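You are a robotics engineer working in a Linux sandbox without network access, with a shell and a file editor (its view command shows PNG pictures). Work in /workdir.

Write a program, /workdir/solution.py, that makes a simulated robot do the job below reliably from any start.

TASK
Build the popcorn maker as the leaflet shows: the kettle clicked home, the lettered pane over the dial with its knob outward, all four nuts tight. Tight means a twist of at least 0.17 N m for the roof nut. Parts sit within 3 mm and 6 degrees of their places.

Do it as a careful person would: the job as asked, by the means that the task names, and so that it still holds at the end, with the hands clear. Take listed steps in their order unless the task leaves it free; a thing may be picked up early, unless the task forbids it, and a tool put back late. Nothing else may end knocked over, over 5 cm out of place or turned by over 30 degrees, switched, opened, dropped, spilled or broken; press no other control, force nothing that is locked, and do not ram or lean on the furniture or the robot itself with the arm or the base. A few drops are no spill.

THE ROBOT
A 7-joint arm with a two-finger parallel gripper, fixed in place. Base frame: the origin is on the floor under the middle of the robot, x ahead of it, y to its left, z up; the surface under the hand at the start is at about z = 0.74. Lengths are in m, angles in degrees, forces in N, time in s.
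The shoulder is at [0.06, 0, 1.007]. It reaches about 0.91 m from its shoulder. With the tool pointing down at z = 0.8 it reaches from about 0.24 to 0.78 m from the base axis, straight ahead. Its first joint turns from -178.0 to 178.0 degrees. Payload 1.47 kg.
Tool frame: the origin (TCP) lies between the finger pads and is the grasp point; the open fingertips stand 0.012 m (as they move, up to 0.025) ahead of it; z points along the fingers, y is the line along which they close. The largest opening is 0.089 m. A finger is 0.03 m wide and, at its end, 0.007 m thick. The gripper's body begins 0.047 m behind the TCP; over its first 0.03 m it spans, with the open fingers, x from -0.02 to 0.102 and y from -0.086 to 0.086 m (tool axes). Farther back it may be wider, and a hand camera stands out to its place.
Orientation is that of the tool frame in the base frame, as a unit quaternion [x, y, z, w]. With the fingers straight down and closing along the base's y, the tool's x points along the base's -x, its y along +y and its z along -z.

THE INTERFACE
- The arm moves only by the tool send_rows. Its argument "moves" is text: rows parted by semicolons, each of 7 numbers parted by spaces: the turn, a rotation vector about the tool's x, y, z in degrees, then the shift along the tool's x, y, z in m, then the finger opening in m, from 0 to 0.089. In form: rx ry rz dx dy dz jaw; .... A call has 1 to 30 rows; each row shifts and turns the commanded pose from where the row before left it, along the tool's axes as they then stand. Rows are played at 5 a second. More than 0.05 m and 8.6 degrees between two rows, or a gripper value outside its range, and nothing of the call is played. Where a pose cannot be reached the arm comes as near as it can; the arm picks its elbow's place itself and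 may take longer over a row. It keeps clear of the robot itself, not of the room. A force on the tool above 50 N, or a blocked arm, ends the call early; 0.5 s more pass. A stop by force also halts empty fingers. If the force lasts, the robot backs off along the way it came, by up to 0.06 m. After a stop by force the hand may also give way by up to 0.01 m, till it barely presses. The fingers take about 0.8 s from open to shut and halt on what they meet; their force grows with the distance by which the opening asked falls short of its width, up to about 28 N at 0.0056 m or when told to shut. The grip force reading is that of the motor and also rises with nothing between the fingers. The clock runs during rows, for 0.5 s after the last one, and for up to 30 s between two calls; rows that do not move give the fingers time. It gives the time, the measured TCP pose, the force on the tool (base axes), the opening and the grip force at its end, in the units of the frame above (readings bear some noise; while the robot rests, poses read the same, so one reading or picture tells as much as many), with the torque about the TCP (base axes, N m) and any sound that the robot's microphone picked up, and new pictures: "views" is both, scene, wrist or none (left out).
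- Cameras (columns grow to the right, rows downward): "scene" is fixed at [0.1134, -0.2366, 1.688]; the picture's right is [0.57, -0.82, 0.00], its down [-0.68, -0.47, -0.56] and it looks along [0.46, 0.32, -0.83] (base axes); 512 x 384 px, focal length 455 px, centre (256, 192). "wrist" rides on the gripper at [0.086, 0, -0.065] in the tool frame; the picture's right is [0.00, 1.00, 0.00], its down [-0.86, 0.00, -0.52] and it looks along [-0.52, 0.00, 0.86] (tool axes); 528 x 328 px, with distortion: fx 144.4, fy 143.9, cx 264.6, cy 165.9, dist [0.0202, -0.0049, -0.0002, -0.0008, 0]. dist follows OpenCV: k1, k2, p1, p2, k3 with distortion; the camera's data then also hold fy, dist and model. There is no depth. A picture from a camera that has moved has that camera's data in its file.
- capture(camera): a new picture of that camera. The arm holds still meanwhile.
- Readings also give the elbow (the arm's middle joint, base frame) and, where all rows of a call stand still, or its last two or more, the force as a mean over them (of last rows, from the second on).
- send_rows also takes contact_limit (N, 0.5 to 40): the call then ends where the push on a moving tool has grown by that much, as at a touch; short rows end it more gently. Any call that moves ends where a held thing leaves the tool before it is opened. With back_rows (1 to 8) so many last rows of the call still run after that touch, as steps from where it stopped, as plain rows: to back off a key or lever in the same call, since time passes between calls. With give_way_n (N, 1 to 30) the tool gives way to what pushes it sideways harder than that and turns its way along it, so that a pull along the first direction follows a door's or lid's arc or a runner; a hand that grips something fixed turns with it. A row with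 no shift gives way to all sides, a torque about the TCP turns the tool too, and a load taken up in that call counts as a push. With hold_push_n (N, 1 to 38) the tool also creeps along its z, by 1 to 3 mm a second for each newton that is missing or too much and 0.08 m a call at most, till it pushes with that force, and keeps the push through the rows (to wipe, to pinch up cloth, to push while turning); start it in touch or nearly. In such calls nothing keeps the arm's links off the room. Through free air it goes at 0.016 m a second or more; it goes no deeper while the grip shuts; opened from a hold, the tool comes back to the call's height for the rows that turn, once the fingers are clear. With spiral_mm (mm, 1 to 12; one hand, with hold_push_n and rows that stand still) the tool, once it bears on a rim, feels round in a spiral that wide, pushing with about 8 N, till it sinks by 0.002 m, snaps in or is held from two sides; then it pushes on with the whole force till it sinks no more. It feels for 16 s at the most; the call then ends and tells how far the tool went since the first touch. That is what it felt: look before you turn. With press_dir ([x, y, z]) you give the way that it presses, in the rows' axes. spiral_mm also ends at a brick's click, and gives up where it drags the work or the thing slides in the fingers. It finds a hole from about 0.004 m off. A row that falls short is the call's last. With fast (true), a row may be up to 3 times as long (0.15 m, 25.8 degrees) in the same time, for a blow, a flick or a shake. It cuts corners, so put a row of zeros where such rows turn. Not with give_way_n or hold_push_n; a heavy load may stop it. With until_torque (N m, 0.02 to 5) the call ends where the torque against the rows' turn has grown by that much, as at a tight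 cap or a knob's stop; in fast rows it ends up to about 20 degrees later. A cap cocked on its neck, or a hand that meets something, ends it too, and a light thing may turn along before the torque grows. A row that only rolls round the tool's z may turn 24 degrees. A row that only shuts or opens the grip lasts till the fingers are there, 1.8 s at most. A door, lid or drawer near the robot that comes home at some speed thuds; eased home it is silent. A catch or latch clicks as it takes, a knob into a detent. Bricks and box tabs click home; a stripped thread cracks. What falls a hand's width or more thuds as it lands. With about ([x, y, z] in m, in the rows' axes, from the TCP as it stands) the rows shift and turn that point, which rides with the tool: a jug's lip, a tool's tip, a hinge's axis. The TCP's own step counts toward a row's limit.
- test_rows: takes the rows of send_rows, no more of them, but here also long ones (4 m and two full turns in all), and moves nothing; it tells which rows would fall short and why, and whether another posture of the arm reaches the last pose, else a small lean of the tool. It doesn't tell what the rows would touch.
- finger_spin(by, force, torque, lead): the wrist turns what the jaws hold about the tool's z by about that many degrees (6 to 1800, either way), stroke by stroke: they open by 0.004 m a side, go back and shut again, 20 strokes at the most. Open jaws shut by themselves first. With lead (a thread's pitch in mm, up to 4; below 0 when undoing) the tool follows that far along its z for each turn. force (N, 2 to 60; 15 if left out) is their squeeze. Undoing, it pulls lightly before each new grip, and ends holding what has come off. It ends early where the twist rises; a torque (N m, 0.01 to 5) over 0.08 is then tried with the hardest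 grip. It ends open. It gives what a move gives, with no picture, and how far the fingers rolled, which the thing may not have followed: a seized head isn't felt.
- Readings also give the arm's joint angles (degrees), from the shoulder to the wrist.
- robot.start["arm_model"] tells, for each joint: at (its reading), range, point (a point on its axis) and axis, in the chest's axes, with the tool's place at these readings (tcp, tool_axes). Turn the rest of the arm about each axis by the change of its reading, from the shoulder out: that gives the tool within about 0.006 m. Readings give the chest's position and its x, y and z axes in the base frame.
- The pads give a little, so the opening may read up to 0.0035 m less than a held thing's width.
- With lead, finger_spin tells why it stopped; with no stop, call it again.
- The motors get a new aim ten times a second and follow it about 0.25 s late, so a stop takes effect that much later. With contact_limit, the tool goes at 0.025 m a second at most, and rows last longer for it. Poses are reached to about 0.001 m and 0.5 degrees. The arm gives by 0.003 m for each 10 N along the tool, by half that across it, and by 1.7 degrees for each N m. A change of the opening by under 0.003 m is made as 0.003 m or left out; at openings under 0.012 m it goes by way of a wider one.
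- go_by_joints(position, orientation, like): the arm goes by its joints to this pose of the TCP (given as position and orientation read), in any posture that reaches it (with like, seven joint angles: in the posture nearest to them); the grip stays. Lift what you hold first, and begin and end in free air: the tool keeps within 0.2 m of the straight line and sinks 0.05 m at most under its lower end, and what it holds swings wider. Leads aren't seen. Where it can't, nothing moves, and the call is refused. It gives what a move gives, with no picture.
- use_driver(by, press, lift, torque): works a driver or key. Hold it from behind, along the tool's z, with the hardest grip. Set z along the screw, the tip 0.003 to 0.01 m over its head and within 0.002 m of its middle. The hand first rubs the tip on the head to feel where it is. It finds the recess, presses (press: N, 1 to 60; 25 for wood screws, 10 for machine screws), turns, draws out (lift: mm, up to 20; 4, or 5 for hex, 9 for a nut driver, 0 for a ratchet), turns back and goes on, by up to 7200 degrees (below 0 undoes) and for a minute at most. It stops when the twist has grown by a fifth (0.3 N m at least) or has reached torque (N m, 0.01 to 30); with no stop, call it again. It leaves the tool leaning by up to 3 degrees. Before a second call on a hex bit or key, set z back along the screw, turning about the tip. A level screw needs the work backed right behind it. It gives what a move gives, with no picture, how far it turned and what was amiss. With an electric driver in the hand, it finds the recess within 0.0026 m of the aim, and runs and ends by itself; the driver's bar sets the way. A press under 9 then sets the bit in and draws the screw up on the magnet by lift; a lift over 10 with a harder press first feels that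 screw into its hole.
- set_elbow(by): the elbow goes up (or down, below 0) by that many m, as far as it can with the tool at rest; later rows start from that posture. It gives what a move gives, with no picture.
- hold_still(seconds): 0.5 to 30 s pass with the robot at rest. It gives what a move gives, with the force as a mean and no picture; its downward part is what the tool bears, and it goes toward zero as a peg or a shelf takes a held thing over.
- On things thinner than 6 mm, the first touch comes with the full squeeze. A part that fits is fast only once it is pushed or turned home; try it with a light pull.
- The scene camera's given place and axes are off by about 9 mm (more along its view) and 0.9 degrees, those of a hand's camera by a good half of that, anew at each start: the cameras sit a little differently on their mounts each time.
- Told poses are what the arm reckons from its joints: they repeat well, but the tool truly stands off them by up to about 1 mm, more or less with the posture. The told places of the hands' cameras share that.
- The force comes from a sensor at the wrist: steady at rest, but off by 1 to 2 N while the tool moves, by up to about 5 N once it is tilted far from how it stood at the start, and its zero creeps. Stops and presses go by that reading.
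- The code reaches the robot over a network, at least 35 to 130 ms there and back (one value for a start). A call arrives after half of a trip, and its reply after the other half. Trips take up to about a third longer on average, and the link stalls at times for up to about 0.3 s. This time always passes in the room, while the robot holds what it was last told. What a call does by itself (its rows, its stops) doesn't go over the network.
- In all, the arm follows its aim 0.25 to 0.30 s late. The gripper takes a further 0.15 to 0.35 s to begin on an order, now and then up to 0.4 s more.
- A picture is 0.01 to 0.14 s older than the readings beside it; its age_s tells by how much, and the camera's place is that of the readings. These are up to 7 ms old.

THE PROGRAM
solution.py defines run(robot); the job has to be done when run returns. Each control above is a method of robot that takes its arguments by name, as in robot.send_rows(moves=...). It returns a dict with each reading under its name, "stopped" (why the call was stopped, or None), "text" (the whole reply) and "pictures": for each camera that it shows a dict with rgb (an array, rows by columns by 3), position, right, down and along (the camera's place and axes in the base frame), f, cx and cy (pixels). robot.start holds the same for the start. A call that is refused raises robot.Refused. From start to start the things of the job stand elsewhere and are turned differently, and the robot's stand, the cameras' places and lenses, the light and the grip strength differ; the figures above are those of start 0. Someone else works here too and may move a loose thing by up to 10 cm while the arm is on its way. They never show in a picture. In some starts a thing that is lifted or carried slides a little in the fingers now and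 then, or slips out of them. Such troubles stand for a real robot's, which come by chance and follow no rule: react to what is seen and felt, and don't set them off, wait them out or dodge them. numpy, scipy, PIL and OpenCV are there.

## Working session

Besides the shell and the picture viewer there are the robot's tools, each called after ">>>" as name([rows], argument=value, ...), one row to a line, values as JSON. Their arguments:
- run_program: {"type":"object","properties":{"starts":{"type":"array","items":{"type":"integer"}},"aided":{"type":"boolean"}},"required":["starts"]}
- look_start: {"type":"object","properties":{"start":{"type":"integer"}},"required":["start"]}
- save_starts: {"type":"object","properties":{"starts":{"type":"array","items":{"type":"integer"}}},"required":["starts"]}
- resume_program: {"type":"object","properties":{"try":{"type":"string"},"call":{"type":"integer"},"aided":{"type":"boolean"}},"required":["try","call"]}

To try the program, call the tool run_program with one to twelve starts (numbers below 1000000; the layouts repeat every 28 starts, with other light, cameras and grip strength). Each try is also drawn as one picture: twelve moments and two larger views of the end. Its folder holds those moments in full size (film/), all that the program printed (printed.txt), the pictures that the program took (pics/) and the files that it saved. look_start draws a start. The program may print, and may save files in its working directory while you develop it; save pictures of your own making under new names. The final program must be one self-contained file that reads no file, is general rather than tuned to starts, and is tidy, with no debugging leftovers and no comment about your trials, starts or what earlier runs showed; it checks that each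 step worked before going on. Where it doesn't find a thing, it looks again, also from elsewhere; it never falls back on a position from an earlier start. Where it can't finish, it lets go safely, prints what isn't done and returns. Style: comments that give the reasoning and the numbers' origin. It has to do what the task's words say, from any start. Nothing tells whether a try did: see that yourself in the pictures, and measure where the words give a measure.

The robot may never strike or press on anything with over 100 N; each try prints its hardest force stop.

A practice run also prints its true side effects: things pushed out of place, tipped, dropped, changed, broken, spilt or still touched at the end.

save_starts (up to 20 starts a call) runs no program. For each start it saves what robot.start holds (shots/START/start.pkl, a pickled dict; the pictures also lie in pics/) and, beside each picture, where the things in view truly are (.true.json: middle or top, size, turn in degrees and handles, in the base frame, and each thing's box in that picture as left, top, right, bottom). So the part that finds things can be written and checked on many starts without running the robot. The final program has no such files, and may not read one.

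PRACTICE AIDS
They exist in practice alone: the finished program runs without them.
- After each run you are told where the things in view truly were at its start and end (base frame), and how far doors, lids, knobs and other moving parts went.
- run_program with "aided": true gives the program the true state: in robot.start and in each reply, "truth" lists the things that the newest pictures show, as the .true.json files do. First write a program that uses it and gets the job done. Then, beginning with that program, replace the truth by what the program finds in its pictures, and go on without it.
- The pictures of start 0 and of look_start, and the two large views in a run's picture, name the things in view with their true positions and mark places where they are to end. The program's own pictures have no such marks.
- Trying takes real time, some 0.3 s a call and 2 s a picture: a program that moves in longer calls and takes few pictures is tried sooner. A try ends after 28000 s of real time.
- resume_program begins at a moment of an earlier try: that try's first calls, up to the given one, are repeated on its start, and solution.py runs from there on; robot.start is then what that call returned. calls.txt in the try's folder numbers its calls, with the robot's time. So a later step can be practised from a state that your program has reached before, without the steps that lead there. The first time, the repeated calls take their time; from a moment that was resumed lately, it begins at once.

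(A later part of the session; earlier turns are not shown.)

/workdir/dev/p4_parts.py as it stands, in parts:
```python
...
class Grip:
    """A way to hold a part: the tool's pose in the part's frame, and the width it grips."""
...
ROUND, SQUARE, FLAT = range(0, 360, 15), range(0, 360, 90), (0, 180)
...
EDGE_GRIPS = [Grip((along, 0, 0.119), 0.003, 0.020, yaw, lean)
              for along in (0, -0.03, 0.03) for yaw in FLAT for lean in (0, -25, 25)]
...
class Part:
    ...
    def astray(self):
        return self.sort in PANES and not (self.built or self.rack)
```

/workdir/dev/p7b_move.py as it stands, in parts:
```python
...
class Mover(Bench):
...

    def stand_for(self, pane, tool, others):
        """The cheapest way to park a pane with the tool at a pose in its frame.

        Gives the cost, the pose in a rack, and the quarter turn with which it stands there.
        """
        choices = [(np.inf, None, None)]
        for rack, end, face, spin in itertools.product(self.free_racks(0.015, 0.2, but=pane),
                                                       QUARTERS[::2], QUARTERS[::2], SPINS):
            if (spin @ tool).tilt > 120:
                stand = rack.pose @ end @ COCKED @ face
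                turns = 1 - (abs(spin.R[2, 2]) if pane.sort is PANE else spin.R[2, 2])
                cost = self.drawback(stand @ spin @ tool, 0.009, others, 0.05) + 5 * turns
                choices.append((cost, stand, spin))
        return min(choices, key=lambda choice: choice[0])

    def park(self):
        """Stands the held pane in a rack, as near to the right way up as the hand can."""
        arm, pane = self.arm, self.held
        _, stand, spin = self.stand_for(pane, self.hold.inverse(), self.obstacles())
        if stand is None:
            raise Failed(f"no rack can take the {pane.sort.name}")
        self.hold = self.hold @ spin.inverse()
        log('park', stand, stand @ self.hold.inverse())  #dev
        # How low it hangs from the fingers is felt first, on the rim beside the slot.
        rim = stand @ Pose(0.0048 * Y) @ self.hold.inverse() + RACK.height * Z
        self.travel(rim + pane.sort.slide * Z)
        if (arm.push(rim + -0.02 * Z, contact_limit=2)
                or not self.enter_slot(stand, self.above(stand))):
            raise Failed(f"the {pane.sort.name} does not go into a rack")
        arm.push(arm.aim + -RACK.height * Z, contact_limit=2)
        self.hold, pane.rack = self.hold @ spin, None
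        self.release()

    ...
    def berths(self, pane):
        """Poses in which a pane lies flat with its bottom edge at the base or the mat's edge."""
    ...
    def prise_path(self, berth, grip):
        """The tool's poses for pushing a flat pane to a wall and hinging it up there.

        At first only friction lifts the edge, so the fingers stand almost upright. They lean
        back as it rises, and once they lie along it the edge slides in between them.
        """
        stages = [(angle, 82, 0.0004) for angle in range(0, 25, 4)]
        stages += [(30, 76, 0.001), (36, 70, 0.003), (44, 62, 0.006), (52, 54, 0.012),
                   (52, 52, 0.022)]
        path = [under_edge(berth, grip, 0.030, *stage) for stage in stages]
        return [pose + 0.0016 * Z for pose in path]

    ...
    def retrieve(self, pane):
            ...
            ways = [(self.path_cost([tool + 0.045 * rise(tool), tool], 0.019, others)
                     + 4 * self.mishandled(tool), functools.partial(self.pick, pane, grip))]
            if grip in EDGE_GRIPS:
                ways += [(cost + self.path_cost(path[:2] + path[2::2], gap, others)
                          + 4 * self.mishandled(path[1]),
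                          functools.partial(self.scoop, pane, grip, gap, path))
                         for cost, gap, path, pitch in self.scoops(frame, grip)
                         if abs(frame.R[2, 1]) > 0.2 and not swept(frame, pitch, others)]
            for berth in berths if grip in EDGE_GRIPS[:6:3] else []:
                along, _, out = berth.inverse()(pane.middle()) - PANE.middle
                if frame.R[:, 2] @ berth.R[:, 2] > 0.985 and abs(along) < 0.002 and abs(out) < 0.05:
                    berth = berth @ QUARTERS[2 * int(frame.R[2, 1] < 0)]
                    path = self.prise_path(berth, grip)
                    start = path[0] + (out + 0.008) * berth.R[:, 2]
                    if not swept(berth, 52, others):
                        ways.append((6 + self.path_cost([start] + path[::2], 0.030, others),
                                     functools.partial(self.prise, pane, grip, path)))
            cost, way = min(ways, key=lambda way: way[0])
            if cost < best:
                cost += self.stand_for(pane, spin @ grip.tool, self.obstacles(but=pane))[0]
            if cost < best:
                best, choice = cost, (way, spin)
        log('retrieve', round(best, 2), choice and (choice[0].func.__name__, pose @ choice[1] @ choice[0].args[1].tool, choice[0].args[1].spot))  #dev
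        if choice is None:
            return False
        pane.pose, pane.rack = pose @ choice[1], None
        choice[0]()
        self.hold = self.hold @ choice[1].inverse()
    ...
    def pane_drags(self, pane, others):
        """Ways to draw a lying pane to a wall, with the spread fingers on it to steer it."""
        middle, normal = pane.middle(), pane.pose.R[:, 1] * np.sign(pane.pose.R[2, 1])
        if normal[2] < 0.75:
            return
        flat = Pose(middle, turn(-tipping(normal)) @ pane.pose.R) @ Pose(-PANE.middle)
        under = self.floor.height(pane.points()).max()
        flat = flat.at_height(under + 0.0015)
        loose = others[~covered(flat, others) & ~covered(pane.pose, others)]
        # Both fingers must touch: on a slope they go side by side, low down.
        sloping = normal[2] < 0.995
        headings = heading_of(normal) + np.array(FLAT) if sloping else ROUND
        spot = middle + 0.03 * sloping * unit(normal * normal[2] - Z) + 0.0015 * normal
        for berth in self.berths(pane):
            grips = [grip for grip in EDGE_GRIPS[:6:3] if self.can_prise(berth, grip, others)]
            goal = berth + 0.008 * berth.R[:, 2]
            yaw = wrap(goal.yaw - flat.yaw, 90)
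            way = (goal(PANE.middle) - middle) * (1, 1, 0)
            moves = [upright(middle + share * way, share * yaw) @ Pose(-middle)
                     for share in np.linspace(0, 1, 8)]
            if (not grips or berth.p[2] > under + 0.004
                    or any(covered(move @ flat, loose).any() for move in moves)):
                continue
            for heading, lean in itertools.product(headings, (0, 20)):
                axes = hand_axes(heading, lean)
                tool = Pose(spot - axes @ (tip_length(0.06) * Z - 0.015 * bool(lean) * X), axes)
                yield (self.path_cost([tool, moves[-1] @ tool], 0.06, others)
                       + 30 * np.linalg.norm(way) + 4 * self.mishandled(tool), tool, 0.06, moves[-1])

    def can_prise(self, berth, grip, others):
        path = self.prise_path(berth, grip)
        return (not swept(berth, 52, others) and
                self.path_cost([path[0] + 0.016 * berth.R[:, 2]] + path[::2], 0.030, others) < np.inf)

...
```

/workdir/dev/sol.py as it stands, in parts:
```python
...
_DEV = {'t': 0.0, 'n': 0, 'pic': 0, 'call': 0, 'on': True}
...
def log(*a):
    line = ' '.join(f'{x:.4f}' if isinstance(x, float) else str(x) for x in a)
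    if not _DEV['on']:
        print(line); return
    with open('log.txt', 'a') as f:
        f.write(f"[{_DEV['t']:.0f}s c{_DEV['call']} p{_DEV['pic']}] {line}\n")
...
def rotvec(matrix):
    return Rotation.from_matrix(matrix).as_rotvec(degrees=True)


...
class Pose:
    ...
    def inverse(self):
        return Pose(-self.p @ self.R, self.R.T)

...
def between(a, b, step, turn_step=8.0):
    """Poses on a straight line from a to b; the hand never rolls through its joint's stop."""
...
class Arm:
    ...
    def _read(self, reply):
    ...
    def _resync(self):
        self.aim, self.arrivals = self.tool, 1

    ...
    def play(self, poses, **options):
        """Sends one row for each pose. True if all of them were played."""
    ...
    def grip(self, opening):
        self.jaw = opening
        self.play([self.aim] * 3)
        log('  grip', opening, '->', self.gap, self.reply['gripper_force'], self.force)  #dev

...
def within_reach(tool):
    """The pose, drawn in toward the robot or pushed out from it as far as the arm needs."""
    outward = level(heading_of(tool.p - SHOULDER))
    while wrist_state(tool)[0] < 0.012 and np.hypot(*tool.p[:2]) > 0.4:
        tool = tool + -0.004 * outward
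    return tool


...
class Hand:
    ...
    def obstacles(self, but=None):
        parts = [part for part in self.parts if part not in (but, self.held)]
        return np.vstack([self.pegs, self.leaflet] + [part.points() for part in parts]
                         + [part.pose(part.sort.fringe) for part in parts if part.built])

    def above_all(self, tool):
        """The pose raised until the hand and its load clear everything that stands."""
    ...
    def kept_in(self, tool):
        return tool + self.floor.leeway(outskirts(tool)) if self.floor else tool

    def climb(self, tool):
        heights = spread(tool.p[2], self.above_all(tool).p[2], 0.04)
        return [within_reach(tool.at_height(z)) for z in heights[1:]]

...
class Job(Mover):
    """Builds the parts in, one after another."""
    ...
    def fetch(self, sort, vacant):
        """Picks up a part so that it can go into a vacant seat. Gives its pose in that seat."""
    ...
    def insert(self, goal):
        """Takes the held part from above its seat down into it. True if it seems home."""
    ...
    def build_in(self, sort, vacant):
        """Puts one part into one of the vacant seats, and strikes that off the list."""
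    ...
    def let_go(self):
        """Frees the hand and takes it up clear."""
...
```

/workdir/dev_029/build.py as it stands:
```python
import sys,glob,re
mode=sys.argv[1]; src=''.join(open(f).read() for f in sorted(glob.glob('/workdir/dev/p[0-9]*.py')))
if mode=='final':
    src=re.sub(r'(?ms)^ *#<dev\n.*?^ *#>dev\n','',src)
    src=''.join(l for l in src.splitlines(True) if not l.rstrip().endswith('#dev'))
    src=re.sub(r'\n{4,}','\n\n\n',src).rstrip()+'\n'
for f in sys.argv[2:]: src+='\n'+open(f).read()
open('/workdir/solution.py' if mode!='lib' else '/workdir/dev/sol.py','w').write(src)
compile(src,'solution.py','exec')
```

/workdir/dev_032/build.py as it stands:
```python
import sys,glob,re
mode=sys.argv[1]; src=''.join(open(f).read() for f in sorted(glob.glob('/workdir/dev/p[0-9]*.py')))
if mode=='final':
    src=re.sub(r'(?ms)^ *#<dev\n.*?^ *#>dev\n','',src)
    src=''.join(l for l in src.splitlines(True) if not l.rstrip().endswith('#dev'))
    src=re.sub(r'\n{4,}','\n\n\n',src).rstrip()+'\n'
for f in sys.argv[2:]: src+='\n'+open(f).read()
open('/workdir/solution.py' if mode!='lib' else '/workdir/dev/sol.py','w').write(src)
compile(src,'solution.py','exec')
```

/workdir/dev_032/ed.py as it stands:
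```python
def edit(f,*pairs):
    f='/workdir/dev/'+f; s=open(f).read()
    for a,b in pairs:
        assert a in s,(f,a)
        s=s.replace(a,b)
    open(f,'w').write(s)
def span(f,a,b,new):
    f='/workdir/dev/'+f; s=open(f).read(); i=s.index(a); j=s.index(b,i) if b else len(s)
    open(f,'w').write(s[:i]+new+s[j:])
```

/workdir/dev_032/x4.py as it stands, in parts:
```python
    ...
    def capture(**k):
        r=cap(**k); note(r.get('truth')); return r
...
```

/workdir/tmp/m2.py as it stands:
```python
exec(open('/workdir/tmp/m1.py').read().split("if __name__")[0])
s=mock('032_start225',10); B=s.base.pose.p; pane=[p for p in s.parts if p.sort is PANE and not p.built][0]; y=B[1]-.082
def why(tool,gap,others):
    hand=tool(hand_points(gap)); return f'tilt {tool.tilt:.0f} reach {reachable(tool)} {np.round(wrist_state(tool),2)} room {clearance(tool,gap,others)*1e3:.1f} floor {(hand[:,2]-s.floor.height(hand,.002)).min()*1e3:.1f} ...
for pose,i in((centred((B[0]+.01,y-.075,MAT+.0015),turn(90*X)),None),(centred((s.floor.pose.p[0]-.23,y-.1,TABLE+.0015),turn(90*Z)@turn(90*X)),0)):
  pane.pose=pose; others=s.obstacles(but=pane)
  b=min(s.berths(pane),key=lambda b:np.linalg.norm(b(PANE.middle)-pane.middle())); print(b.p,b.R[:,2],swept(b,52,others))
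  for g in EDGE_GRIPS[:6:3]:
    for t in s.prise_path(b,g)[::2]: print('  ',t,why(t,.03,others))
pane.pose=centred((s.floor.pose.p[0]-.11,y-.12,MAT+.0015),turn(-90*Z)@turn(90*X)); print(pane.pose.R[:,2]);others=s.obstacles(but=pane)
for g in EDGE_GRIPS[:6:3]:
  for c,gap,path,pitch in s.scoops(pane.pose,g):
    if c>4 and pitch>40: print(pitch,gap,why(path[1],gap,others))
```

```bash
cd /workdir && cat dev/p2_arm.py
```

```text
# ---------------------------------------------------------------------------- the arm

SHOULDER = np.array([0.06, 0.0, 1.007])
CAMERA = Pose((0.086, 0.0, -0.065), turn(-31.15 * Y) @ turn(90 * Z))  # in the tool frame
OPEN = 0.089


def tip_length(gap):
    """How far the fingertips stand ahead of the TCP: they swing on links 0.055 m long."""
    return np.sqrt(0.055 ** 2 - (gap / 2 - 0.009) ** 2) - 0.030


def hand_boxes(gap):
    """Boxes round the hand and wrist in the tool frame, as [box, low or high corner, axis]."""
    tip, half = tip_length(gap), gap / 2
    boxes = [((-0.021, -0.048, -0.077), (0.021, 0.048, -0.047)),  # front of the body
             ((-0.037, -0.050, -0.150), (0.037, 0.050, -0.077)),  # body
             ((-0.048, -0.048, -0.270), (0.048, 0.048, -0.150)),  # wrist
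             ((0.069, -0.015, -0.095), (0.103, 0.015, -0.049)),   # camera
             ((0.030, -0.005, -0.125), (0.075, 0.005, -0.075)),   # its stalk
             ((-0.062, -0.018, -0.125), (-0.025, 0.018, -0.081))]  # housing opposite it
    finger = [((-0.015, half, tip - 0.026), (0.015, half + 0.007, tip)),
              ((-0.005, half, tip - 0.026), (0.005, half + 0.014, tip - 0.007)),  # rib on its back
              ((-0.016, half, tip - 0.060), (0.016, half + 0.016, tip - 0.026)),
              ((-0.016, half / 2, -0.060), (0.016, half + 0.032, tip - 0.046)),
              ((-0.012, 0.030, -0.095), (0.012, 0.058 + 0.32 * gap, -0.045))]
    boxes += finger + [((a[0], -b[1], a[2]), (b[0], -a[1], b[2])) for a, b in finger]
    return np.array(boxes)


def corners(box):
    return np.array(list(itertools.product(*np.transpose(box))))


def wrist_state(tool):
    """With the elbow on top: the spare reach at a tool pose, and the last two joints' angles.

    From the arm's model: upper arm 0.298 m, forearm 0.351 m with its axis 12.75 degrees below
    that line, and the wrist's centre 0.247 m behind the TCP and 0.076 m aside.
    """
    along = tool.R[:, 2]
    flange = tool.p - SHOULDER - 0.247 * along
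    forearm = unit(flange)
    for _ in range(3):
        aside = unit(forearm - (forearm @ along) * along)
        wrist = flange - 0.076 * aside
        length = np.linalg.norm(wrist)
        bend = np.arccos(min(1, (length ** 2 + 0.351 ** 2 - 0.298 ** 2) / (2 * length * 0.351)))
        pitch = np.arcsin(wrist[2] / length) - bend - np.radians(12.75)
        forearm = np.cos(pitch) * unit(wrist * (1, 1, 0)) + np.sin(pitch) * Z
    return (0.649 - length, np.degrees(np.arccos(np.clip(forearm @ along, -1, 1))),
            np.degrees(np.arctan2(-aside @ tool.R[:, 1], aside @ tool.R[:, 0])))


def reachable(tool):
    """Neither stretched nor folded flat, the wrist bent, and clear of its stops at 175."""
    spare, bend, roll = wrist_state(tool)
    folded = bend < 15 or tool.R[:, 2] @ level(heading_of(tool.p)) > 0.3 and spare > 0.36
    return 0.008 < spare < 0.48 and abs(roll) < 150 and not folded


def between(a, b, step, turn_step=8.0):
    """Poses on a straight line from a to b; the hand never rolls through its joint's stop."""
    def split(tool):
        tip = tipping(-tool.R[:, 2])
        roll = heading_of((turn(-tip) @ tool.R)[:, 0])
        azimuth = heading_of(tool.p)
        return tip, azimuth + wrap(roll - azimuth)

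    (tip_a, roll_a), (tip_b, roll_b) = split(a), split(b)
    angle = np.hypot(np.linalg.norm(tip_b - tip_a), roll_b - roll_a) * 1.05
    count = max(1, int(np.ceil(max(np.linalg.norm(b.p - a.p) / step, angle / turn_step))))
    return [Pose(a.p + s * (b.p - a.p),
                 turn(tip_a + s * (tip_b - tip_a)) @ hand_axes(roll_a + s * (roll_b - roll_a)))
            for s in np.arange(1, count + 1) / count]


class Arm:
    """Moves the tool by poses in the base frame.

    Rows add to the robot's own aim, which it does not report. `aim` is our reckoning of it.
    """

    def __init__(self, robot):
        self.robot = robot
        self.jaw = min(OPEN, robot.start["finger_gap"])
        self.loaded = False  # whether the fingers are meant to be holding something
        self.sounds = []
        self.sag = 0.0       # what the heights that the robot tells are found to lack
        self._read(robot.start)
        self._resync()

    def _read(self, reply):
        self.reply = reply
        self.tool = Pose(reply["position"] + self.sag * Z,
                         Rotation.from_quat(reply["orientation"]).as_matrix())
        self.gap = reply["finger_gap"]
        self.force = np.array(reply["ft_force"])
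        self.stopped = reply["stopped"]
        self.sounds.append(str(reply.get("heard")))
        _DEV['t'] = reply['time']  #dev

    def _resync(self):
        self.aim, self.arrivals = self.tool, 1

    def correct_heights(self, by):
        """Adds to all heights of the tool: the robot's stand leaves them off by up to 2 mm."""
        self.sag += by
        self.tool, self.aim = self.tool + by * Z, self.aim + by * Z
        log('  sag', round(self.sag * 1e3, 2))  #dev

    def call(self, name, **arguments):
        """Calls a control that leaves the robot's aim where the tool ends."""
        _DEV['call'] += 1  #dev
        self._read(getattr(self.robot, name)(**arguments))
        log(name, {k: v for k, v in arguments.items() if k != 'moves'}, self.tool, 'gap', self.gap, 'F', self.force, '|', self.stopped and self.stopped[:90], '|', ' / '.join(l for l in self.reply['text'].split('\n') if l.split(':')[0] not in ('time', 'position', 'orientation', 'ft_force', 'finger_gap', 'gripper_force', 'joint angles', 'elbow', 'chest position', 'chest axes', 'stopped') and not l.startswith(('joints allow','stopped in'))))  #dev
        self._resync()
        return self.reply

    def play(self, poses, **options):
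        """Sends one row for each pose. True if all of them were played."""
        for first in range(0, len(poses), 30):
            rows = []
            for pose in poses[first:first + 30]:
                move = self.aim.inverse() @ pose
                rows.append(" ".join(f"{v:.5f}" for v in (*rotvec(move.R), *move.p, self.jaw)))
                self.aim = pose
            _DEV['call'] += 1  #dev
            self._read(self.robot.send_rows(moves="; ".join(rows), **options))
            if 'hold_push_n' in options or 'give_way_n' in options or self.stopped or set(self.reply) - _KEYS: log('  rows', len(rows), options, 'off', np.round((self.tool.p - self.aim.p) * 1e3, 1), self.tool, 'gap', self.gap, 'F', self.force, '|', self.stopped and self.stopped[:90], '|', ' / '.join(l for l in self.reply['text'].split('\n') if l.split(':')[0] not in ('time', 'position', 'orientation', 'ft_force', 'finger_gap', 'gripper_force', 'joint angles', 'elbow', 'chest position', 'chest axes', 'stopped') and not l.startswith(('joints allow','stopped in'))))  #dev
            if self.stopped or "hold_push_n" in options or "give_way_n" in options:
                self._resync()
            if self.stopped:
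                if self.loaded and "left the tool" in self.stopped:
                    raise Failed("a part slipped out of the fingers")
                return False
        return True

    def push(self, target, step=0.002, **options):
        """A straight move that may meet something. True if it was not stopped."""
        return self.play(between(self.aim, target, step), **options)

    def go(self, *targets, step=0.045, rest=0):
        """Straight moves through free air, checked at the end."""
        for _ in range(3):
            poses = []
            for target in targets:
                poses += between(poses[-1] if poses else self.aim, target, step)
            if not self.play(poses + poses[-1:] * rest):
                if "left the tool" in self.stopped:
                    continue  # empty fingers have only come off something that they touched
                raise Failed(f"a move was stopped: {self.stopped}")
            miss = self.tool.p - self.aim.p
            twist = rotvec(self.tool.R @ self.aim.R.T)
            if np.linalg.norm(miss) < 0.004 and np.linalg.norm(twist) < 1.5:
                # The joints move in steps of about 1.5 mm at the tool, so each arrival is a
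                # noisy reading of the robot's aim: average them.
                self.arrivals = min(self.arrivals + 1, 8)
                self.aim = Pose(self.aim.p + miss / self.arrivals,
                                turn(twist / self.arrivals) @ self.aim.R)
                return
            log('  missed', targets[-1], miss, twist, self.reply['joint angles'])  #dev
            self._resync()
            targets = targets[-1:]
        raise Failed("the arm does not reach a pose")

    def settle(self, target, tolerance=0.0003, point=(0, 0, 0), tries=6):
        """Goes to a pose until a point that rides with the tool is sideways within tolerance.

        A slightly different height puts the joints on other steps, and so gives a new chance.
        """
        nudge = np.zeros(3)
        for attempt in range(tries):
            self.go(target + nudge, step=0.015)
            miss = (self.tool(point) - target(point)) * (1, 1, 0)
            if np.linalg.norm(miss) < tolerance * (1 + attempt / 6):
                break
            nudge = 0.5 * nudge * (1, 1, 0) - 0.6 * miss + 0.0007 * ((attempt + 1) % 3) * Z
        log('  settle', attempt, np.round(miss * 1e3, 2))  #dev

    def grip(self, opening):
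        self.jaw = opening
        self.play([self.aim] * 3)
        log('  grip', opening, '->', self.gap, self.reply['gripper_force'], self.force)  #dev

    def untwist(self, tool):
        """Goes to a pose high in free air, in the plain posture with the elbow on top."""
        _, bend, roll = wrist_state(tool)
        like = [heading_of(tool.p - SHOULDER), -10, 0, 120, 0, bend, roll]
        self.call("go_by_joints", position=tool.p.tolist(),
                  orientation=Rotation.from_matrix(tool.R).as_quat().tolist(),
                  like=[float(angle) for angle in like])
```

```bash
cd /workdir && cat dev/p4_parts.py
```

```text
# ---------------------------------------------------------------------------- the parts
# Each part's frame has its origin under its middle, and z up; the base's is on its deck.

TABLE, MAT = 0.740, 0.748
DECK = 0.050        # the deck's height over the mat
ROD = 0.065         # the rods stand this far from the base's middle along both of its axes
ROD_TOP = 0.133     # over the deck
POST_TOP = 0.120


def base_outline(eye):
    return np.vstack([square(0.0823, 0, 16, 1, 0.008),
                      fourfold(shifted(square(0.0102, 0, 3, -1, 0.002), ROD, ROD))])


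def catcher_outline(eye):
    return np.vstack([square(0.0502, 0.024, 10, 1, 0.008), ring(0.0201, 0.003, 24)])


def kettle_outline(eye):
    return np.vstack([ring(0.0279, 0.048, 32), ring(0.0248, 0.048, 24),
                      cylinder(0.028, 0, 0.048, eye, 16)])


def lid_outline(eye):
    return np.vstack([ring(0.029, 0.010, 32), cylinder(0.0078, 0.012, 0.023, eye, 16, 0, 2)])


def stirrer_outline(eye):
    edges = [cylinder(0.007, 0.006, 0.032, eye, 12, 0, 5)]
    if eye[2] > 0.040:
        edges += [ring(0.0068, 0.032, 12), ring(0.003, 0.032, 10, -1)]
    side = 0.001 * np.sign(eye[1])
    for end in (-1, 1):
        edges += [line((0.009 * end, y, z), (0.022 * end, y, z), 4)
                  for y, z in ((-side, 0.008), (side, 0.001))]
    return np.vstack(edges)


def nut_outline(eye):
    """A knurled head on a narrower collar."""
    edges = [cylinder(0.0124, 0.0035, 0.018, eye, 24, 0, 5)]
    if eye[2] > 0.030:
        edges += [ring(0.0124, 0.018, 16), ring(0.003, 0.018, 12, -1)]
    elif eye[2] < -0.010:
        edges += [ring(0.0124, 0.0035, 12), ring(0.003, 0, 8, -1),
                  cylinder(0.009, 0, 0.0035, eye, 16, 0, 1)]
    else:
        edges.append(cylinder(0.009, 0, 0.003, eye, 12, 0, 2))
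    return np.vstack(edges)


def post_end(z):
    half, slot, floor = 0.010, 0.0019, 0.0061
    return np.vstack([ring(0.0032, z, 12, -1),
                      fourfold(line((half, -half + 0.001, z), (half, -slot - 0.001, z), 3),
                               line((half, slot + 0.001, z), (half, half - 0.001, z), 3),
                               line((half, -slot, z), (floor, -slot, z), 1),
                               line((floor, -slot, z), (floor, slot, z), 1),
                               line((floor, slot, z), (half, slot, z), 1))])


def post_outline(eye):
    edges = [post_end(0.124)] if eye[2] > 0.124 else []
    if eye[2] < 0 or np.abs(eye[:2]).max() <= 0.010 and not edges:
        edges.append(post_end(0) * (1, 1, 1, 1, 1, 1, -1))
    for quarter in QUARTERS:
        x, y, _ = quarter.inverse()(eye)
        if x > 0.010:
            edges.append(placed(line((0.01, -0.009, 0), (0.01, 0.009, 0), 6), quarter))
        if (x > 0.010) != (y > 0.010):
            edges.append(placed(line((0.01, 0.01, 0), (0.01, 0.01, 0.124), 14), quarter))
    return np.vstack(edges)


def roof_outline(eye):
    return np.vstack([square(0.0818, 0.0055, 12, 0, 0.008), square(0.0421, 0.0055, 10, 1, 0.003),
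                      fourfold(shifted(ring(0.0034, 0.0055, 8), ROD, ROD))])


def band(low, high, eye):
    """The outline of a pane's coloured band; the pane lies in its frame's x-z plane."""
    side = 1.0 if eye[1] > 0 else -1.0
    near, far, end = 0.0019 * side, -0.0019 * side, 0.0516
    edges = [line((-end, far, high), (end, far, high), 16),
             line((-end, near, low if abs(eye[1]) > 0.008 else high),
                  (end, near, low if abs(eye[1]) > 0.008 else high), 16)]
    for x in (-end, end):
        edges.append(line((x, far, high), (x, near, high), 2))
        if abs(eye[1]) > 0.008:
            edges.append(line((x, near, low), (x, near, high), 4))
    return np.vstack(edges)


RED_BANDS = [(0.1025, 0.1157), (0.0033, 0.0165)]  # from and to what height, on a side pane
LETTERED_BAND = [(0.0853, 0.1163)]
KNOB = np.array([0, 0.010, 0.055])  # the lettered pane's


def pane_outline(eye):
    return band(*RED_BANDS[0], eye)


def hatch_outline(eye):
    return band(*LETTERED_BAND[0], eye)


def sheet_outline(bands, eye):
    """All edges of a pane, however it lies: its own, and those of its bands."""
    face = Pose(R=turn(90 * X)) + 0.0015 * np.sign(eye[1]) * Y
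    edges = [shifted(rectangle(0.0585, 0.0595, 0, 8, 8), 0, 0.0595)]
    edges += [shifted(rectangle(0.0516, (high - low) / 2, 0, 12, 3), 0, (low + high) / 2)
              for low, high in bands]
    return placed(np.vstack(edges), face)


def rack_outline(eye):
    return rectangle(0.065, 0.0072, 0.016, 20, 6)


def spread(low, high, step=0.005):
    return np.linspace(low, high, int(np.ceil((high - low) / step)) + 1)


def tube(radius, low, high):
    count = max(1, int(radius / 0.0008))
    return np.vstack([ring(radius, z, count)[:, :3] for z in spread(low, high)])


def block(half_x, half_y, low, high, step=0.005):
    axes = spread(-half_x, half_x, step), spread(-half_y, half_y, step), spread(low, high, step)
    return np.stack(np.meshgrid(*axes), -1).reshape(-1, 3)


def around(points):
    return np.vstack([quarter(points) for quarter in QUARTERS])


class Grip:
    """A way to hold a part: the tool's pose in the part's frame, and the width it grips."""

    def __init__(self, spot, width, depth, yaw, lean):
        """The pads close on `spot`, with the fingertips `depth` beyond it."""
        axes = hand_axes(yaw, lean)
        self.pads = (tip_length(width) - depth) * Z  # that spot in the tool frame
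        self.tool = Pose(spot - axes @ self.pads, axes)
        self.spot, self.width = np.array(spot), width
        self.exact = True  # whether the part stays as it is when the fingers shut


ROUND, SQUARE, FLAT = range(0, 360, 15), range(0, 360, 90), (0, 180)
LEANS = (0, 12, 24, 36)


def grips_on(height, width, depth, yaws, leans=LEANS):
    return [Grip(height * Z, width, depth, yaw, lean) for yaw in yaws for lean in leans]


def grips_across(height, width, depth):
    """Grips for turning round a part that lies with its x axis level."""
    return (grips_on(height, width, depth, (90, 270), (-90, 90))
            + grips_on(height, width, depth - 0.004, (90, 270), (-115, -65, 65, 115)))


def snatching_grips(nut):
    """Grips from all sides on a nut however it lies; at most it is 0.03 m across."""
    grips = grips_on(0, 0.030, 0.003, ROUND, (0, -20, 20, -35, 35))
    for grip in grips:
        grip.tool = nut.pose.inverse() @ Pose(nut.middle()) @ grip.tool
        grip.spot, grip.exact = nut.sort.middle, False
    return grips


def righting_grip(y, z, width):
    """Fingers that lean 39 degrees to take a lying part, and 51 the other way to set it down.

    At more than 39 degrees the camera would touch the table.
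    """
    return [Grip((0, y, z), width, 0, 270, 51)]


class Sort:
    """What like parts share.

    outline(eye): their edges. body: points that fill them. grips: for fitting them;
    rough_grips: only for moving them about; righting: for standing up one that lies. yaws: turns that leave them the same in their
    place. symmetry: the period and step in which yaws are tried in pictures. tumbles: the
    tilts at which they also come to rest. stroke: how far they go down into their place.
    slide: the most that they can slide in the fingers and still be held. fringe: further
    points that the hand keeps clear of once they are built in.
    """

    def __init__(self, name, outline, body, grips=(), rough_grips=(), righting=(), yaws=ROUND,
                 symmetry=(1, 1), tumbles=(), stroke=0.0, slide=0.02, fringe=np.zeros((0, 3))):
        self.name, self.outline, self.pieces, self.body = name, outline, body, np.vstack(body)
        self.grips, self.righting = grips, righting
        self.all_grips = [*grips, *rough_grips, *righting]
        self.yaws, self.symmetry, self.tumbles, self.stroke = yaws, symmetry, tumbles, stroke
        self.slide, self.fringe = slide, fringe
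        low, high = self.body.min(0), self.body.max(0)
        self.middle, self.radius, self.height = (low + high) / 2, high[0], high[2]


BASE = Sort("base", base_outline,
            [block(0.082, 0.082, -DECK, 0, 0.012), tube(0.020, 0, 0.028),
             around(tube(0.002, 0, ROD_TOP) + (ROD, ROD, 0))],
            grips_on(0.016, 0.040, 0.008, SQUARE, (0, 12)), symmetry=(90, 3),
            fringe=block(0.005, 0.010, -0.036, -0.016) + (0.087, 0.046, 0))  # the dial
CATCHER = Sort("catcher", catcher_outline,
               [block(0.05, 0.05, 0, 0.003, 0.01), around(block(0.05, 0, 0, 0.024) + 0.0485 * Y)],
               [Grip(quarter((along, 0.0485, 0.016)), 0.003, 0.008, quarter.yaw + yaw, lean)
                for quarter in QUARTERS for along in (-0.015, 0.015)
                for yaw in FLAT for lean in (0, 12)],
               yaws=SQUARE, symmetry=(90, 5), stroke=0.028)
KETTLE = Sort("kettle", kettle_outline, [tube(0.028, 0, 0.048), tube(0.025, 0.02, 0.048)],
              grips_on(0.036, 0.056, 0.008, ROUND, (0, 12)),
              grips_on(0.034, 0.056, 0.006, ROUND, (24, 36, 48)), stroke=0.010)
# Only upright fingers fit into the kettle with the stirrer.
STIRRER = Sort("stirrer", stirrer_outline, [tube(0.007, 0, 0.032), block(0.0225, 0.001, 0, 0.008)],
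               grips_on(0.027, 0.014, 0.006, ROUND, [0]),
               grips_on(0.025, 0.014, 0.004, ROUND, (-12, 12, 24))
               + grips_across(0.027, 0.014, 0.005), righting_grip(0.0042, 0.017, 0.014),
               symmetry=(180, 15), tumbles=[90], stroke=0.026)
LID = Sort("lid", lid_outline,
           [tube(radius, 0.010, 0.010) for radius in (0.013, 0.018, 0.023, 0.029)]
           + [tube(0.024, 0, 0.005), tube(0.008, 0.010, 0.023)],
           grips_on(0.018, 0.016, 0.0055, ROUND, [0]),
           grips_on(0.018, 0.016, 0.003, ROUND, [12]) + grips_on(0.018, 0.016, 0.0005, ROUND, [24]),
           stroke=0.008)
POST = Sort("post", post_outline, [block(0.01, 0.01, 0, 0.124, 0.007)],
            grips_on(0.112, 0.020, 0.010, SQUARE), grips_across(0.062, 0.020, 0.007),
            righting_grip(0.002, 0.098, 0.020),
            yaws=SQUARE, symmetry=(90, 10), tumbles=[90], stroke=ROD_TOP + 0.004)
RACK = Sort("rack", rack_outline, [block(0.065, 0.007, 0, 0.016, 0.007)], symmetry=(180, 4))
PANE_BODY = block(0.0585, 0, 0, 0.119, 0.007)
# Quarter turns of a pane in its own plane, each of which brings another edge to the top.
SPINS = [Pose(0.0595 * Z, turn(angle * Y)) @ Pose(-0.0595 * Z) for angle in SQUARE]
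# A deep grip keeps a pane from turning; a hand that leans far has no room for it.
PANE_GRIPS = (grips_on(0.100, 0.003, 0.014, FLAT, (0, 12, 24))
              + grips_on(0.109, 0.003, 0.010, FLAT, (36, 48)))
# For a pane that has fallen: on an edge, or on a corner, by which it can be turned.
EDGE_GRIPS = [Grip((along, 0, 0.119), 0.003, 0.020, yaw, lean)
              for along in (0, -0.03, 0.03) for yaw in FLAT for lean in (0, -25, 25)]
CORNER_GRIPS = [Grip((0.0585 * end, 0, 0.119), 0.003, 0.034, 90 + 90 * end * way, 45 * way)
                for end in (-1, 1) for way in (-1, 1)]
PANE = Sort("side pane", pane_outline, [PANE_BODY], PANE_GRIPS, yaws=FLAT, stroke=ROD_TOP,
            slide=0.034)
HATCH = Sort("lettered pane", hatch_outline, [PANE_BODY], PANE_GRIPS, yaws=[0], stroke=ROD_TOP,
             slide=0.034)
ROOF = Sort("roof", roof_outline,
            [block(0.082, 0.082, 0, 0.0055, 0.01), tube(0.016, 0.017, 0.017),
             tube(0.010, 0.02, 0.038)],
            grips_on(0.031, 0.020, 0.007, ROUND, [0])
            + grips_on(0.031, 0.020, 0.005, ROUND, (12, 24)),
            yaws=SQUARE, symmetry=(90, 3), stroke=0.013,
            # A hand that comes from above cannot get under the eaves.
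            fringe=around(block(0.082, 0, -POST_TOP, 0, 0.01) + 0.082 * Y))
# A nut on its head is first tipped by 75 degrees; from there it falls onto its side.
TIPPING_GRIP = Grip(0.0102 * Z, 0.025, 0, 270, 155)
NUT = Sort("nut", nut_outline, [tube(0.0125, 0.0035, 0.018), tube(0.009, 0, 0.0035)],
           grips_on(0.012, 0.025, 0.006, ROUND, [0]) + grips_on(0.012, 0.025, 0.003, ROUND, [0]),
           grips_on(0.012, 0.025, 0.003, ROUND, (-20, 20))
           + grips_on(0.014, 0.025, 0.004, ROUND, (-35, 35))
           + grips_across(0.011, 0.025, 0.008) + [TIPPING_GRIP],
           righting_grip(-0.0013, 0.0133, 0.025), tumbles=(44, 90, 180), stroke=0.008)

# The pegs that hold the posts and the stirrer ready, from the middle of the mat.
PEGS = np.vstack([tube(0.0025, 0, 0.020) + (-0.0995, 0.175 + 0.070 * k, 0) for k in range(4)]
                 + [tube(0.0025, 0, 0.009) + (-0.095, -0.165, 0)])

SMALL = (NUT, STIRRER)  # both of brass, and alike from afar
PANES = (PANE, HATCH)
BANDS = {PANE: ("red", RED_BANDS), HATCH: ("cream", LETTERED_BAND)}


class Part:
    def __init__(self, sort, pose):
        self.sort, self.pose, self.built = sort, pose, False
        self.certainty = 0.0  # that it is of this sort
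        self.rack = None      # the rack in which it stands, if it is a pane and upright

    def points(self):
        return self.pose(self.sort.body)

    def middle(self):
        return self.pose(self.sort.middle)

    def astray(self):
        return self.sort in PANES and not (self.built or self.rack)
```

```bash
cd /workdir && python3 - <<'E'
import sys; sys.path.insert(0,'dev')
from ed import *
edit('p7b_move.py',("return [pose + 0.0016 * Z for pose in path]","return [pose + 0.002 * Z for pose in path]"))
E
python3 dev/build.py lib && python3 tmp/m1.py 032_start225 2>&1 | cut -c1-260; python3 tmp/m2.py | cut -c1-200
```

```text
<0.6160 -0.0478 0.7980 yaw 5.5 tilt 0.0> [('nut', array([0.3763, 0.0877])), ('nut', array([ 0.4682, -0.1412])), ('nut', array([0.4136, 0.0324])), ('nut', array([0.4771, 0.3845])), ('sid', array([ 0.6614, -0.3839])), ('sid', array([ 0.5957, -0.3794])), ('sid', 
flat square drag 4.4s [(inf, None), ('side pane', np.float64(0.23))]
flat 30 drag 3.2s [(inf, None), ('side pane', np.float64(0.59))]
lean 27 False 2.5s [(inf, None), ('side pane', inf)]
lean 27 side drag 2.5s [(inf, None), ('side pane', np.float64(2.07))]
lean 60 False 2.7s [(inf, None), ('side pane', inf)]
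on racks False 2.4s [(inf, None), ('side pane', inf)]
parked turned pick 0.8s [(np.float64(5.97), ('pick', <0.7275 -0.3352 0.8747 yaw -90.2 tilt 143.6>, array([-0.0585,  0.    ,  0.119 ])))]
overhang drag 2.2s [(inf, None), ('side pane', np.float64(3.23))]
table drag 3.1s [(inf, None), ('side pane', np.float64(1.37))]
<0.6161 -0.0479 0.7980 yaw 5.4 tilt 0.0> [('nut', array([0.3763, 0.0877])), ('nut', array([ 0.4682, -0.1412])), ('nut', array([0.4136, 0.0324])), ('nut', array([0.4771, 0.3845])), ('sid', array([ 0.5957, -0.3794])), ('sid', array([ 0.533, -0.384]))]
flat square prise 2.9s [(np.float64(8.04), ('prise', <0.6261 -0.2689 0.7495 yaw 0.0 tilt 90.0>, array([0.   , 0.   , 0.119])))]
flat 30 drag 4.7s [(inf, None), ('side pane', np.float64(0.59))]
lean 27 scoop 2.3s [(np.float64(11.44), ('scoop', <0.5821 -0.1779 0.7760 yaw -90.0 tilt 90.0>, array([0.   , 0.   , 0.119])))]
lean 27 side scoop 3.2s [(np.float64(6.44), ('scoop', <0.5821 -0.1779 0.7760 yaw -90.0 tilt 90.0>, array([0.   , 0.   , 0.119])))]
lean 60 scoop 2.3s [(np.float64(11.1), ('scoop', <0.5525 -0.1690 0.7757 yaw -133.0 tilt 111.5>, array([-0.03 ,  0.   ,  0.119])))]
on racks scoop 2.7s [(np.float64(10.25), ('scoop', <0.6907 -0.2870 0.7655 yaw -0.0 tilt 90.0>, array([-0.03 ,  0.   ,  0.119])))]
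parked turned pick 1.9s [(np.float64(3.92), ('pick', <0.5958 -0.3346 0.8747 yaw 89.8 tilt 143.6>, array([-0.0585,  0.    ,  0.119 ])))]
overhang drag 3.0s [(inf, None), ('side pane', np.float64(3.02))]
table drag 3.1s [(inf, None), ('side pane', np.float64(1.37))]
[ 0.619  -0.13    0.7495] [ 0.0943 -0.9955  0.    ] False
   <0.6291 -0.2371 0.7761 yaw 5.4 tilt 172.0> tilt 172 reach True [  0.09  55.61 -35.13] room 40.7 floor 0.6
   <0.6290 -0.2361 0.7927 yaw 5.4 tilt 172.0> tilt 172 reach True [  0.09  57.34 -34.79] room 53.6 floor 17.2
   <0.6287 -0.2329 0.8090 yaw 5.4 tilt 172.0> tilt 172 reach True [  0.09  58.91 -34.31] room 62.6 floor 33.5
   <0.6282 -0.2274 0.8247 yaw 5.4 tilt 172.0> tilt 172 reach True [  0.09  60.3  -33.69] room 55.2 floor 49.2
   <0.6275 -0.2201 0.8457 yaw 5.4 tilt 160.0> tilt 160 reach True [  0.07  73.94 -39.16] room 61.2 floor 67.0
   <0.6255 -0.1995 0.8634 yaw 5.4 tilt 144.0> tilt 144 reach True [  0.04  90.16 -41.68] room 52.9 floor 82.5
   <0.6291 -0.2371 0.7761 yaw -174.6 tilt 172.0> tilt 172 reach True [  0.09  55.61 144.87] room 40.7 floor 0.6
   <0.6290 -0.2361 0.7927 yaw -174.6 tilt 172.0> tilt 172 reach True [  0.09  57.34 145.21] room 53.6 floor 17.2
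   <0.6287 -0.2329 0.8090 yaw -174.6 tilt 172.0> tilt 172 reach True [  0.09  58.91 145.69] room 59.2 floor 33.5
   <0.6282 -0.2274 0.8247 yaw -174.6 tilt 172.0> tilt 172 reach True [  0.09  60.3  146.31] room 55.2 floor 49.2
   <0.6275 -0.2201 0.8457 yaw -174.6 tilt 160.0> tilt 160 reach True [  0.07  73.94 140.84] room 61.2 floor 67.0
   <0.6255 -0.1995 0.8634 yaw -174.6 tilt 144.0> tilt 144 reach True [  0.04  90.16 138.32] room 52.9 floor 82.5
[ 0.4824 -0.2301  0.7415] [-1.      0.0022  0.    ] False
   <0.3749 -0.2299 0.7681 yaw -90.1 tilt 172.0> tilt 172 reach True [ 0.36 16.75 40.17] room 84.6 floor 0.6
   <0.3758 -0.2299 0.7847 yaw -90.1 tilt 172.0> tilt 172 reach True [ 0.36 19.95 41.92] room 87.3 floor 17.2
   <0.3791 -0.2299 0.8010 yaw -90.1 tilt 172.0> tilt 172 reach True [ 0.36 23.19 43.56] room 87.7 floor 33.5
   <0.3846 -0.2299 0.8167 yaw -90.1 tilt 172.0> tilt 172 reach True [ 0.35 26.34 45.13] room 30.0 floor 49.2
   <0.3919 -0.2299 0.8377 yaw -90.1 tilt 160.0> tilt 160 reach True [ 0.38 20.16 27.46] room 30.0 floor 67.0
   <0.4127 -0.2300 0.8554 yaw -90.1 tilt 144.0> tilt 144 reach False [ 0.38 20.16 -6.05] room 30.0 floor 82.5
   <0.3749 -0.2299 0.7681 yaw 89.9 tilt 172.0> tilt 172 reach True [   0.36   16.75 -139.83] room 84.6 floor 0.6
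   <0.3758 -0.2299 0.7847 yaw 89.9 tilt 172.0> tilt 172 reach True [   0.36   19.95 -138.08] room 87.3 floor 17.2
   <0.3791 -0.2299 0.8010 yaw 89.9 tilt 172.0> tilt 172 reach True [   0.36   23.19 -136.44] room 87.7 floor 33.5
   <0.3846 -0.2299 0.8167 yaw 89.9 tilt 172.0> tilt 172 reach True [   0.35   26.34 -134.87] room 30.0 floor 49.2
   <0.3919 -0.2299 0.8377 yaw 89.9 tilt 160.0> tilt 160 reach False [   0.38   20.16 -152.54] room 30.0 floor 67.0
   <0.4127 -0.2300 0.8554 yaw 89.9 tilt 144.0> tilt 144 reach False [  0.38  20.16 173.95] room 30.0 floor 82.5
[-1. -0.  0.]
45 0.020499999999999997 tilt 135 reach True [  0.32  30.4  -53.07] room 82.9 floor 0.6
55 0.023711110050565858 tilt 145 reach True [  0.32  19.54 -25.76] room 44.1 floor 1.1
45 0.020499999999999997 tilt 135 reach True [  0.32  30.4  126.93] room 63.9 floor 0.6
55 0.023711110050565858 tilt 145 reach False [  0.32  19.54 154.24] room 44.1 floor 1.1
```

```bash
cd /workdir && python3 - <<'E'
import sys; sys.path.insert(0,'dev')
from ed import *
edit('p7b_move.py',
("""        for berth in self.berths(pane):
            grips = [grip for grip in EDGE_GRIPS[:6:3] if self.can_prise(berth, grip, others)]
""","""        parkable = [grip for grip in SQUARE_GRIPS if self.stand_for(pane, grip.tool)[0] < np.inf]
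        for berth in self.berths(pane):
            grips = [grip for grip in parkable if self.can_prise(berth, grip, others)]
"""),
("berths if grip in EDGE_GRIPS[:6:3] else []","berths if grip in SQUARE_GRIPS else []"),
("def stand_for(self, pane, tool, others):","def stand_for(self, pane, tool):"),
("        choices = [(np.inf, None, None)]\n","        choices, others = [(np.inf, None, None)], self.obstacles(but=pane)\n"),
("self.stand_for(pane, self.hold.inverse(), self.obstacles())","self.stand_for(pane, self.hold.inverse())"),
("self.stand_for(pane, spin @ grip.tool, self.obstacles(but=pane))[0]","self.stand_for(pane, spin @ grip.tool)[0]"))
edit('p4_parts.py',
("""EDGE_GRIPS = [Grip((along, 0, 0.119), 0.003, 0.020, yaw, lean)
              for along in (0, -0.03, 0.03) for yaw in FLAT for lean in (0, -25, 25)]
""","""EDGE_GRIPS = [Grip((along, 0, 0.119), 0.003, 0.020, yaw, lean)
              for along in (0, -0.03, 0.03) for lean in (0, -25, 25) for yaw in FLAT]
SQUARE_GRIPS = EDGE_GRIPS[:2]
"""))
E
ls runs/032_start225/ck_* ; cat > dev/stage3.py <<'E'


def staged_drop(job, robot, sort, vacant, share):
    arm = job.arm
    seat = job.fetch(sort, vacant)
    target = within_reach(job.base.pose @ seat @ job.hold.inverse() + (sort.stroke + sort.slide) * Z)
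    up, down = [arm.aim] + job.climb(arm.aim), job.climb(target)[::-1] + [target]
    across = [within_reach(job.kept_in(job.above_all(t))) for t in between(up[-1], down[0], 0.045)]
    poses = []
    for t in up[1:] + across[:-1] + down: poses += between(poses[-1] if poses else arm.aim, t, 0.045)
    n = int(share * min(len(poses) - 2, 15))
    rows = []
    for i, pose in enumerate(poses[:min(30, n + 4)]):
        m = arm.aim.inverse() @ pose; arm.aim = pose
        rows.append(" ".join(f"{v:.5f}" for v in (*rotvec(m.R), *m.p, 0 if i < n else 0.012)))
    _DEV['call'] += 1
    arm._read(robot.send_rows(moves="; ".join(rows))); arm._resync(); arm.jaw = 0.012
    log('DROP', sort.name, n, len(poses), poses[n], arm.stopped, arm.reply.get('heard'))
    arm.loaded = False; job.let_go()
    r = robot.capture(camera="scene"); _DEV['pic'] += 1; _DEV['call'] += 1
    log('TRUTH', [(t['name'], t['centre'], t.get('tilt')) for t in r.get('truth', []) if 'pane' in t['name']])
    job.arm.play([arm.aim])
E
cat > dev/stage3a.py <<'E'
def run(robot):
    try:
        job = Job(robot); left = job.restore(None)
        if not any(p.astray() for p in job.parts):
            staged_drop(job, robot, *left[0], 0.45); job.checkpoint(left)
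        for k in range(2):
            try:
                job.build_in(*left[0]); log('BUILT'); break
            except Failed as e:
                log('MISHAP', e); job.let_go()
    except Exception: log(_tb.format_exc()); print(_tb.format_exc()[-200:])
E
cat dev/stage3.py dev/stage3a.py > tmp/st.py; python3 dev/build.py dev tmp/st.py; cat dev/lg.sh
```

```text
runs/032_start225/ck_00_c64.pkl
runs/032_start225/ck_01_c93.pkl
runs/032_start225/ck_02_c126.pkl
runs/032_start225/ck_03_c158.pkl
runs/032_start225/ck_04_c195.pkl
runs/032_start225/ck_05_c232.pkl
runs/032_start225/ck_06_c267.pkl
runs/032_start225/ck_07_c300.pkl
runs/032_start225/ck_08_c332.pkl
runs/032_start225/ck_09_c373.pkl
runs/032_start225/ck_10_c413.pkl
runs/032_start225/ck_11_c453.pkl
runs/032_start225/ck_12_c494.pkl
runs/032_start225/ck_13_c529.pkl
runs/032_start225/ck_14_c562.pkl
runs/032_start225/ck_15_c596.pkl
runs/032_start225/ck_16_c632.pkl
runs/032_start225/ck_17_c668.pkl
#!/bin/bash
# lg.sh RUN from-pattern [to-pattern] [width] [extra exclude]
f=$(ls -d /workdir/runs/$1*|head -1)/log.txt
sed -n "/${2:-.}/,/${3:-ZZZZ}/p" $f | grep -v "cand \|rec \|elbow\|found \|grip 0.0\|grip 0 -> 0.0000\|${5:-ZZZZ}" | sed -E "s/, 'press_dir[^}]*//; s/\| ft_torque[^/]*//; s/\/ ft_torque[^/]*//; s/stopped in row [0-9]*: //; s/the force on the tool changed by as much.*/CONTACT/; s/; the commanded[^|]*//; s/ \| None//; s/ p[0-9]+\] +/] /; s/\{'contact_limit': ([0-9]+)\}/cl\1/; s/\{'hold_push_n': ([0-9]+)\}/push\1/; s/([0-9]\.[0-9]*[1-9])0+ /\1 /g; s/ +/ /g; s/0\.([0-9]{3})/.\1/g; s/mean force[^/]*//; s/it sank and bears again, or is held from two sides/SANK/; s/gap [.0-9]* //" | cut -c1-${4:-170}
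```

>>> resume_program(try="032_start225", call=373, aided=true)

```text
start 225: the program ran to its end; ended at 883 s after 126 calls; force stops 0; side effects: none; picture: runs/033_start225/film.png
truly, at the start (base frame, m): popcorn maker base middle [0.66, -0.052, 0.839], turned 95.0 degrees; popcorn catcher middle [0.678, 0.11, 0.76], turned -90.0 degrees; kernel stirrer middle [0.487, -0.239, 0.764], turned 149.0 degrees; kettle lid middle [0.607, -0.269, 0.759], turned -61.0 degrees; corner post middle [0.523, 0.325, 0.81], turned -90.0 degrees; corner post middle [0.523, 0.255, 0.81], turned -90.0 degrees; corner post middle [0.523, 0.185, 0.81], turned -90.0 degrees; corner post middle [0.523, 0.115, 0.81], turned -90.0 degrees; side pane middle [0.726, -0.38, 0.807], turned -90.0 degrees; side pane middle [0.661, -0.38, 0.807], turned -90.0 degrees; side pane middle [0.596, -0.38, 0.807], turned -90.0 degrees; hatch pane middle [0.525, -0.38, 0.807], turned -90.0 degrees; popcorn maker roof middle [0.649, 0.344, 0.767], turned 97.0 degrees; popping kettle middle [0.73, -0.269, 0.772], turned 31.0 degrees; roof nut middle [0.477, 0.385, 0.749], turned -71.0 degrees; roof nut middle [0.414, 0.032, 0.749], turned -113.0 degrees
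truly, at the end (base frame, m): popcorn maker base middle [0.62, -0.047, 0.839], turned 96.0 degrees; popcorn catcher middle [0.616, -0.048, 0.81], turned -85.0 degrees; kettle lid middle [0.616, -0.048, 0.88], turned -11.0 degrees; corner post middle [0.545, 0.01, 0.856], turned -84.0 degrees; corner post middle [0.557, -0.119, 0.856], turned -84.0 degrees; corner post middle [0.675, 0.023, 0.856], turned -85.0 degrees; corner post middle [0.687, -0.106, 0.856], turned -84.0 degrees; side pane middle [0.61, 0.017, 0.857], turned 6.0 degrees; side pane middle [0.623, -0.113, 0.857], turned 5.0 degrees; side pane middle [0.593, -0.38, 0.807], turned -90.0 degrees; hatch pane middle [0.522, -0.38, 0.807], turned -90.0 degrees; popcorn maker roof middle [0.649, 0.344, 0.767], turned 97.0 degrees; popping kettle middle [0.616, -0.048, 0.85], turned 81.0 degrees; roof nut middle [0.477, 0.385, 0.749], turned -71.0 degrees; roof nut middle [0.414, 0.032, 0.749], turned -113.0 degrees; roof nut middle [0.376, 0.087, 0.749], turned 174.0 degrees
```

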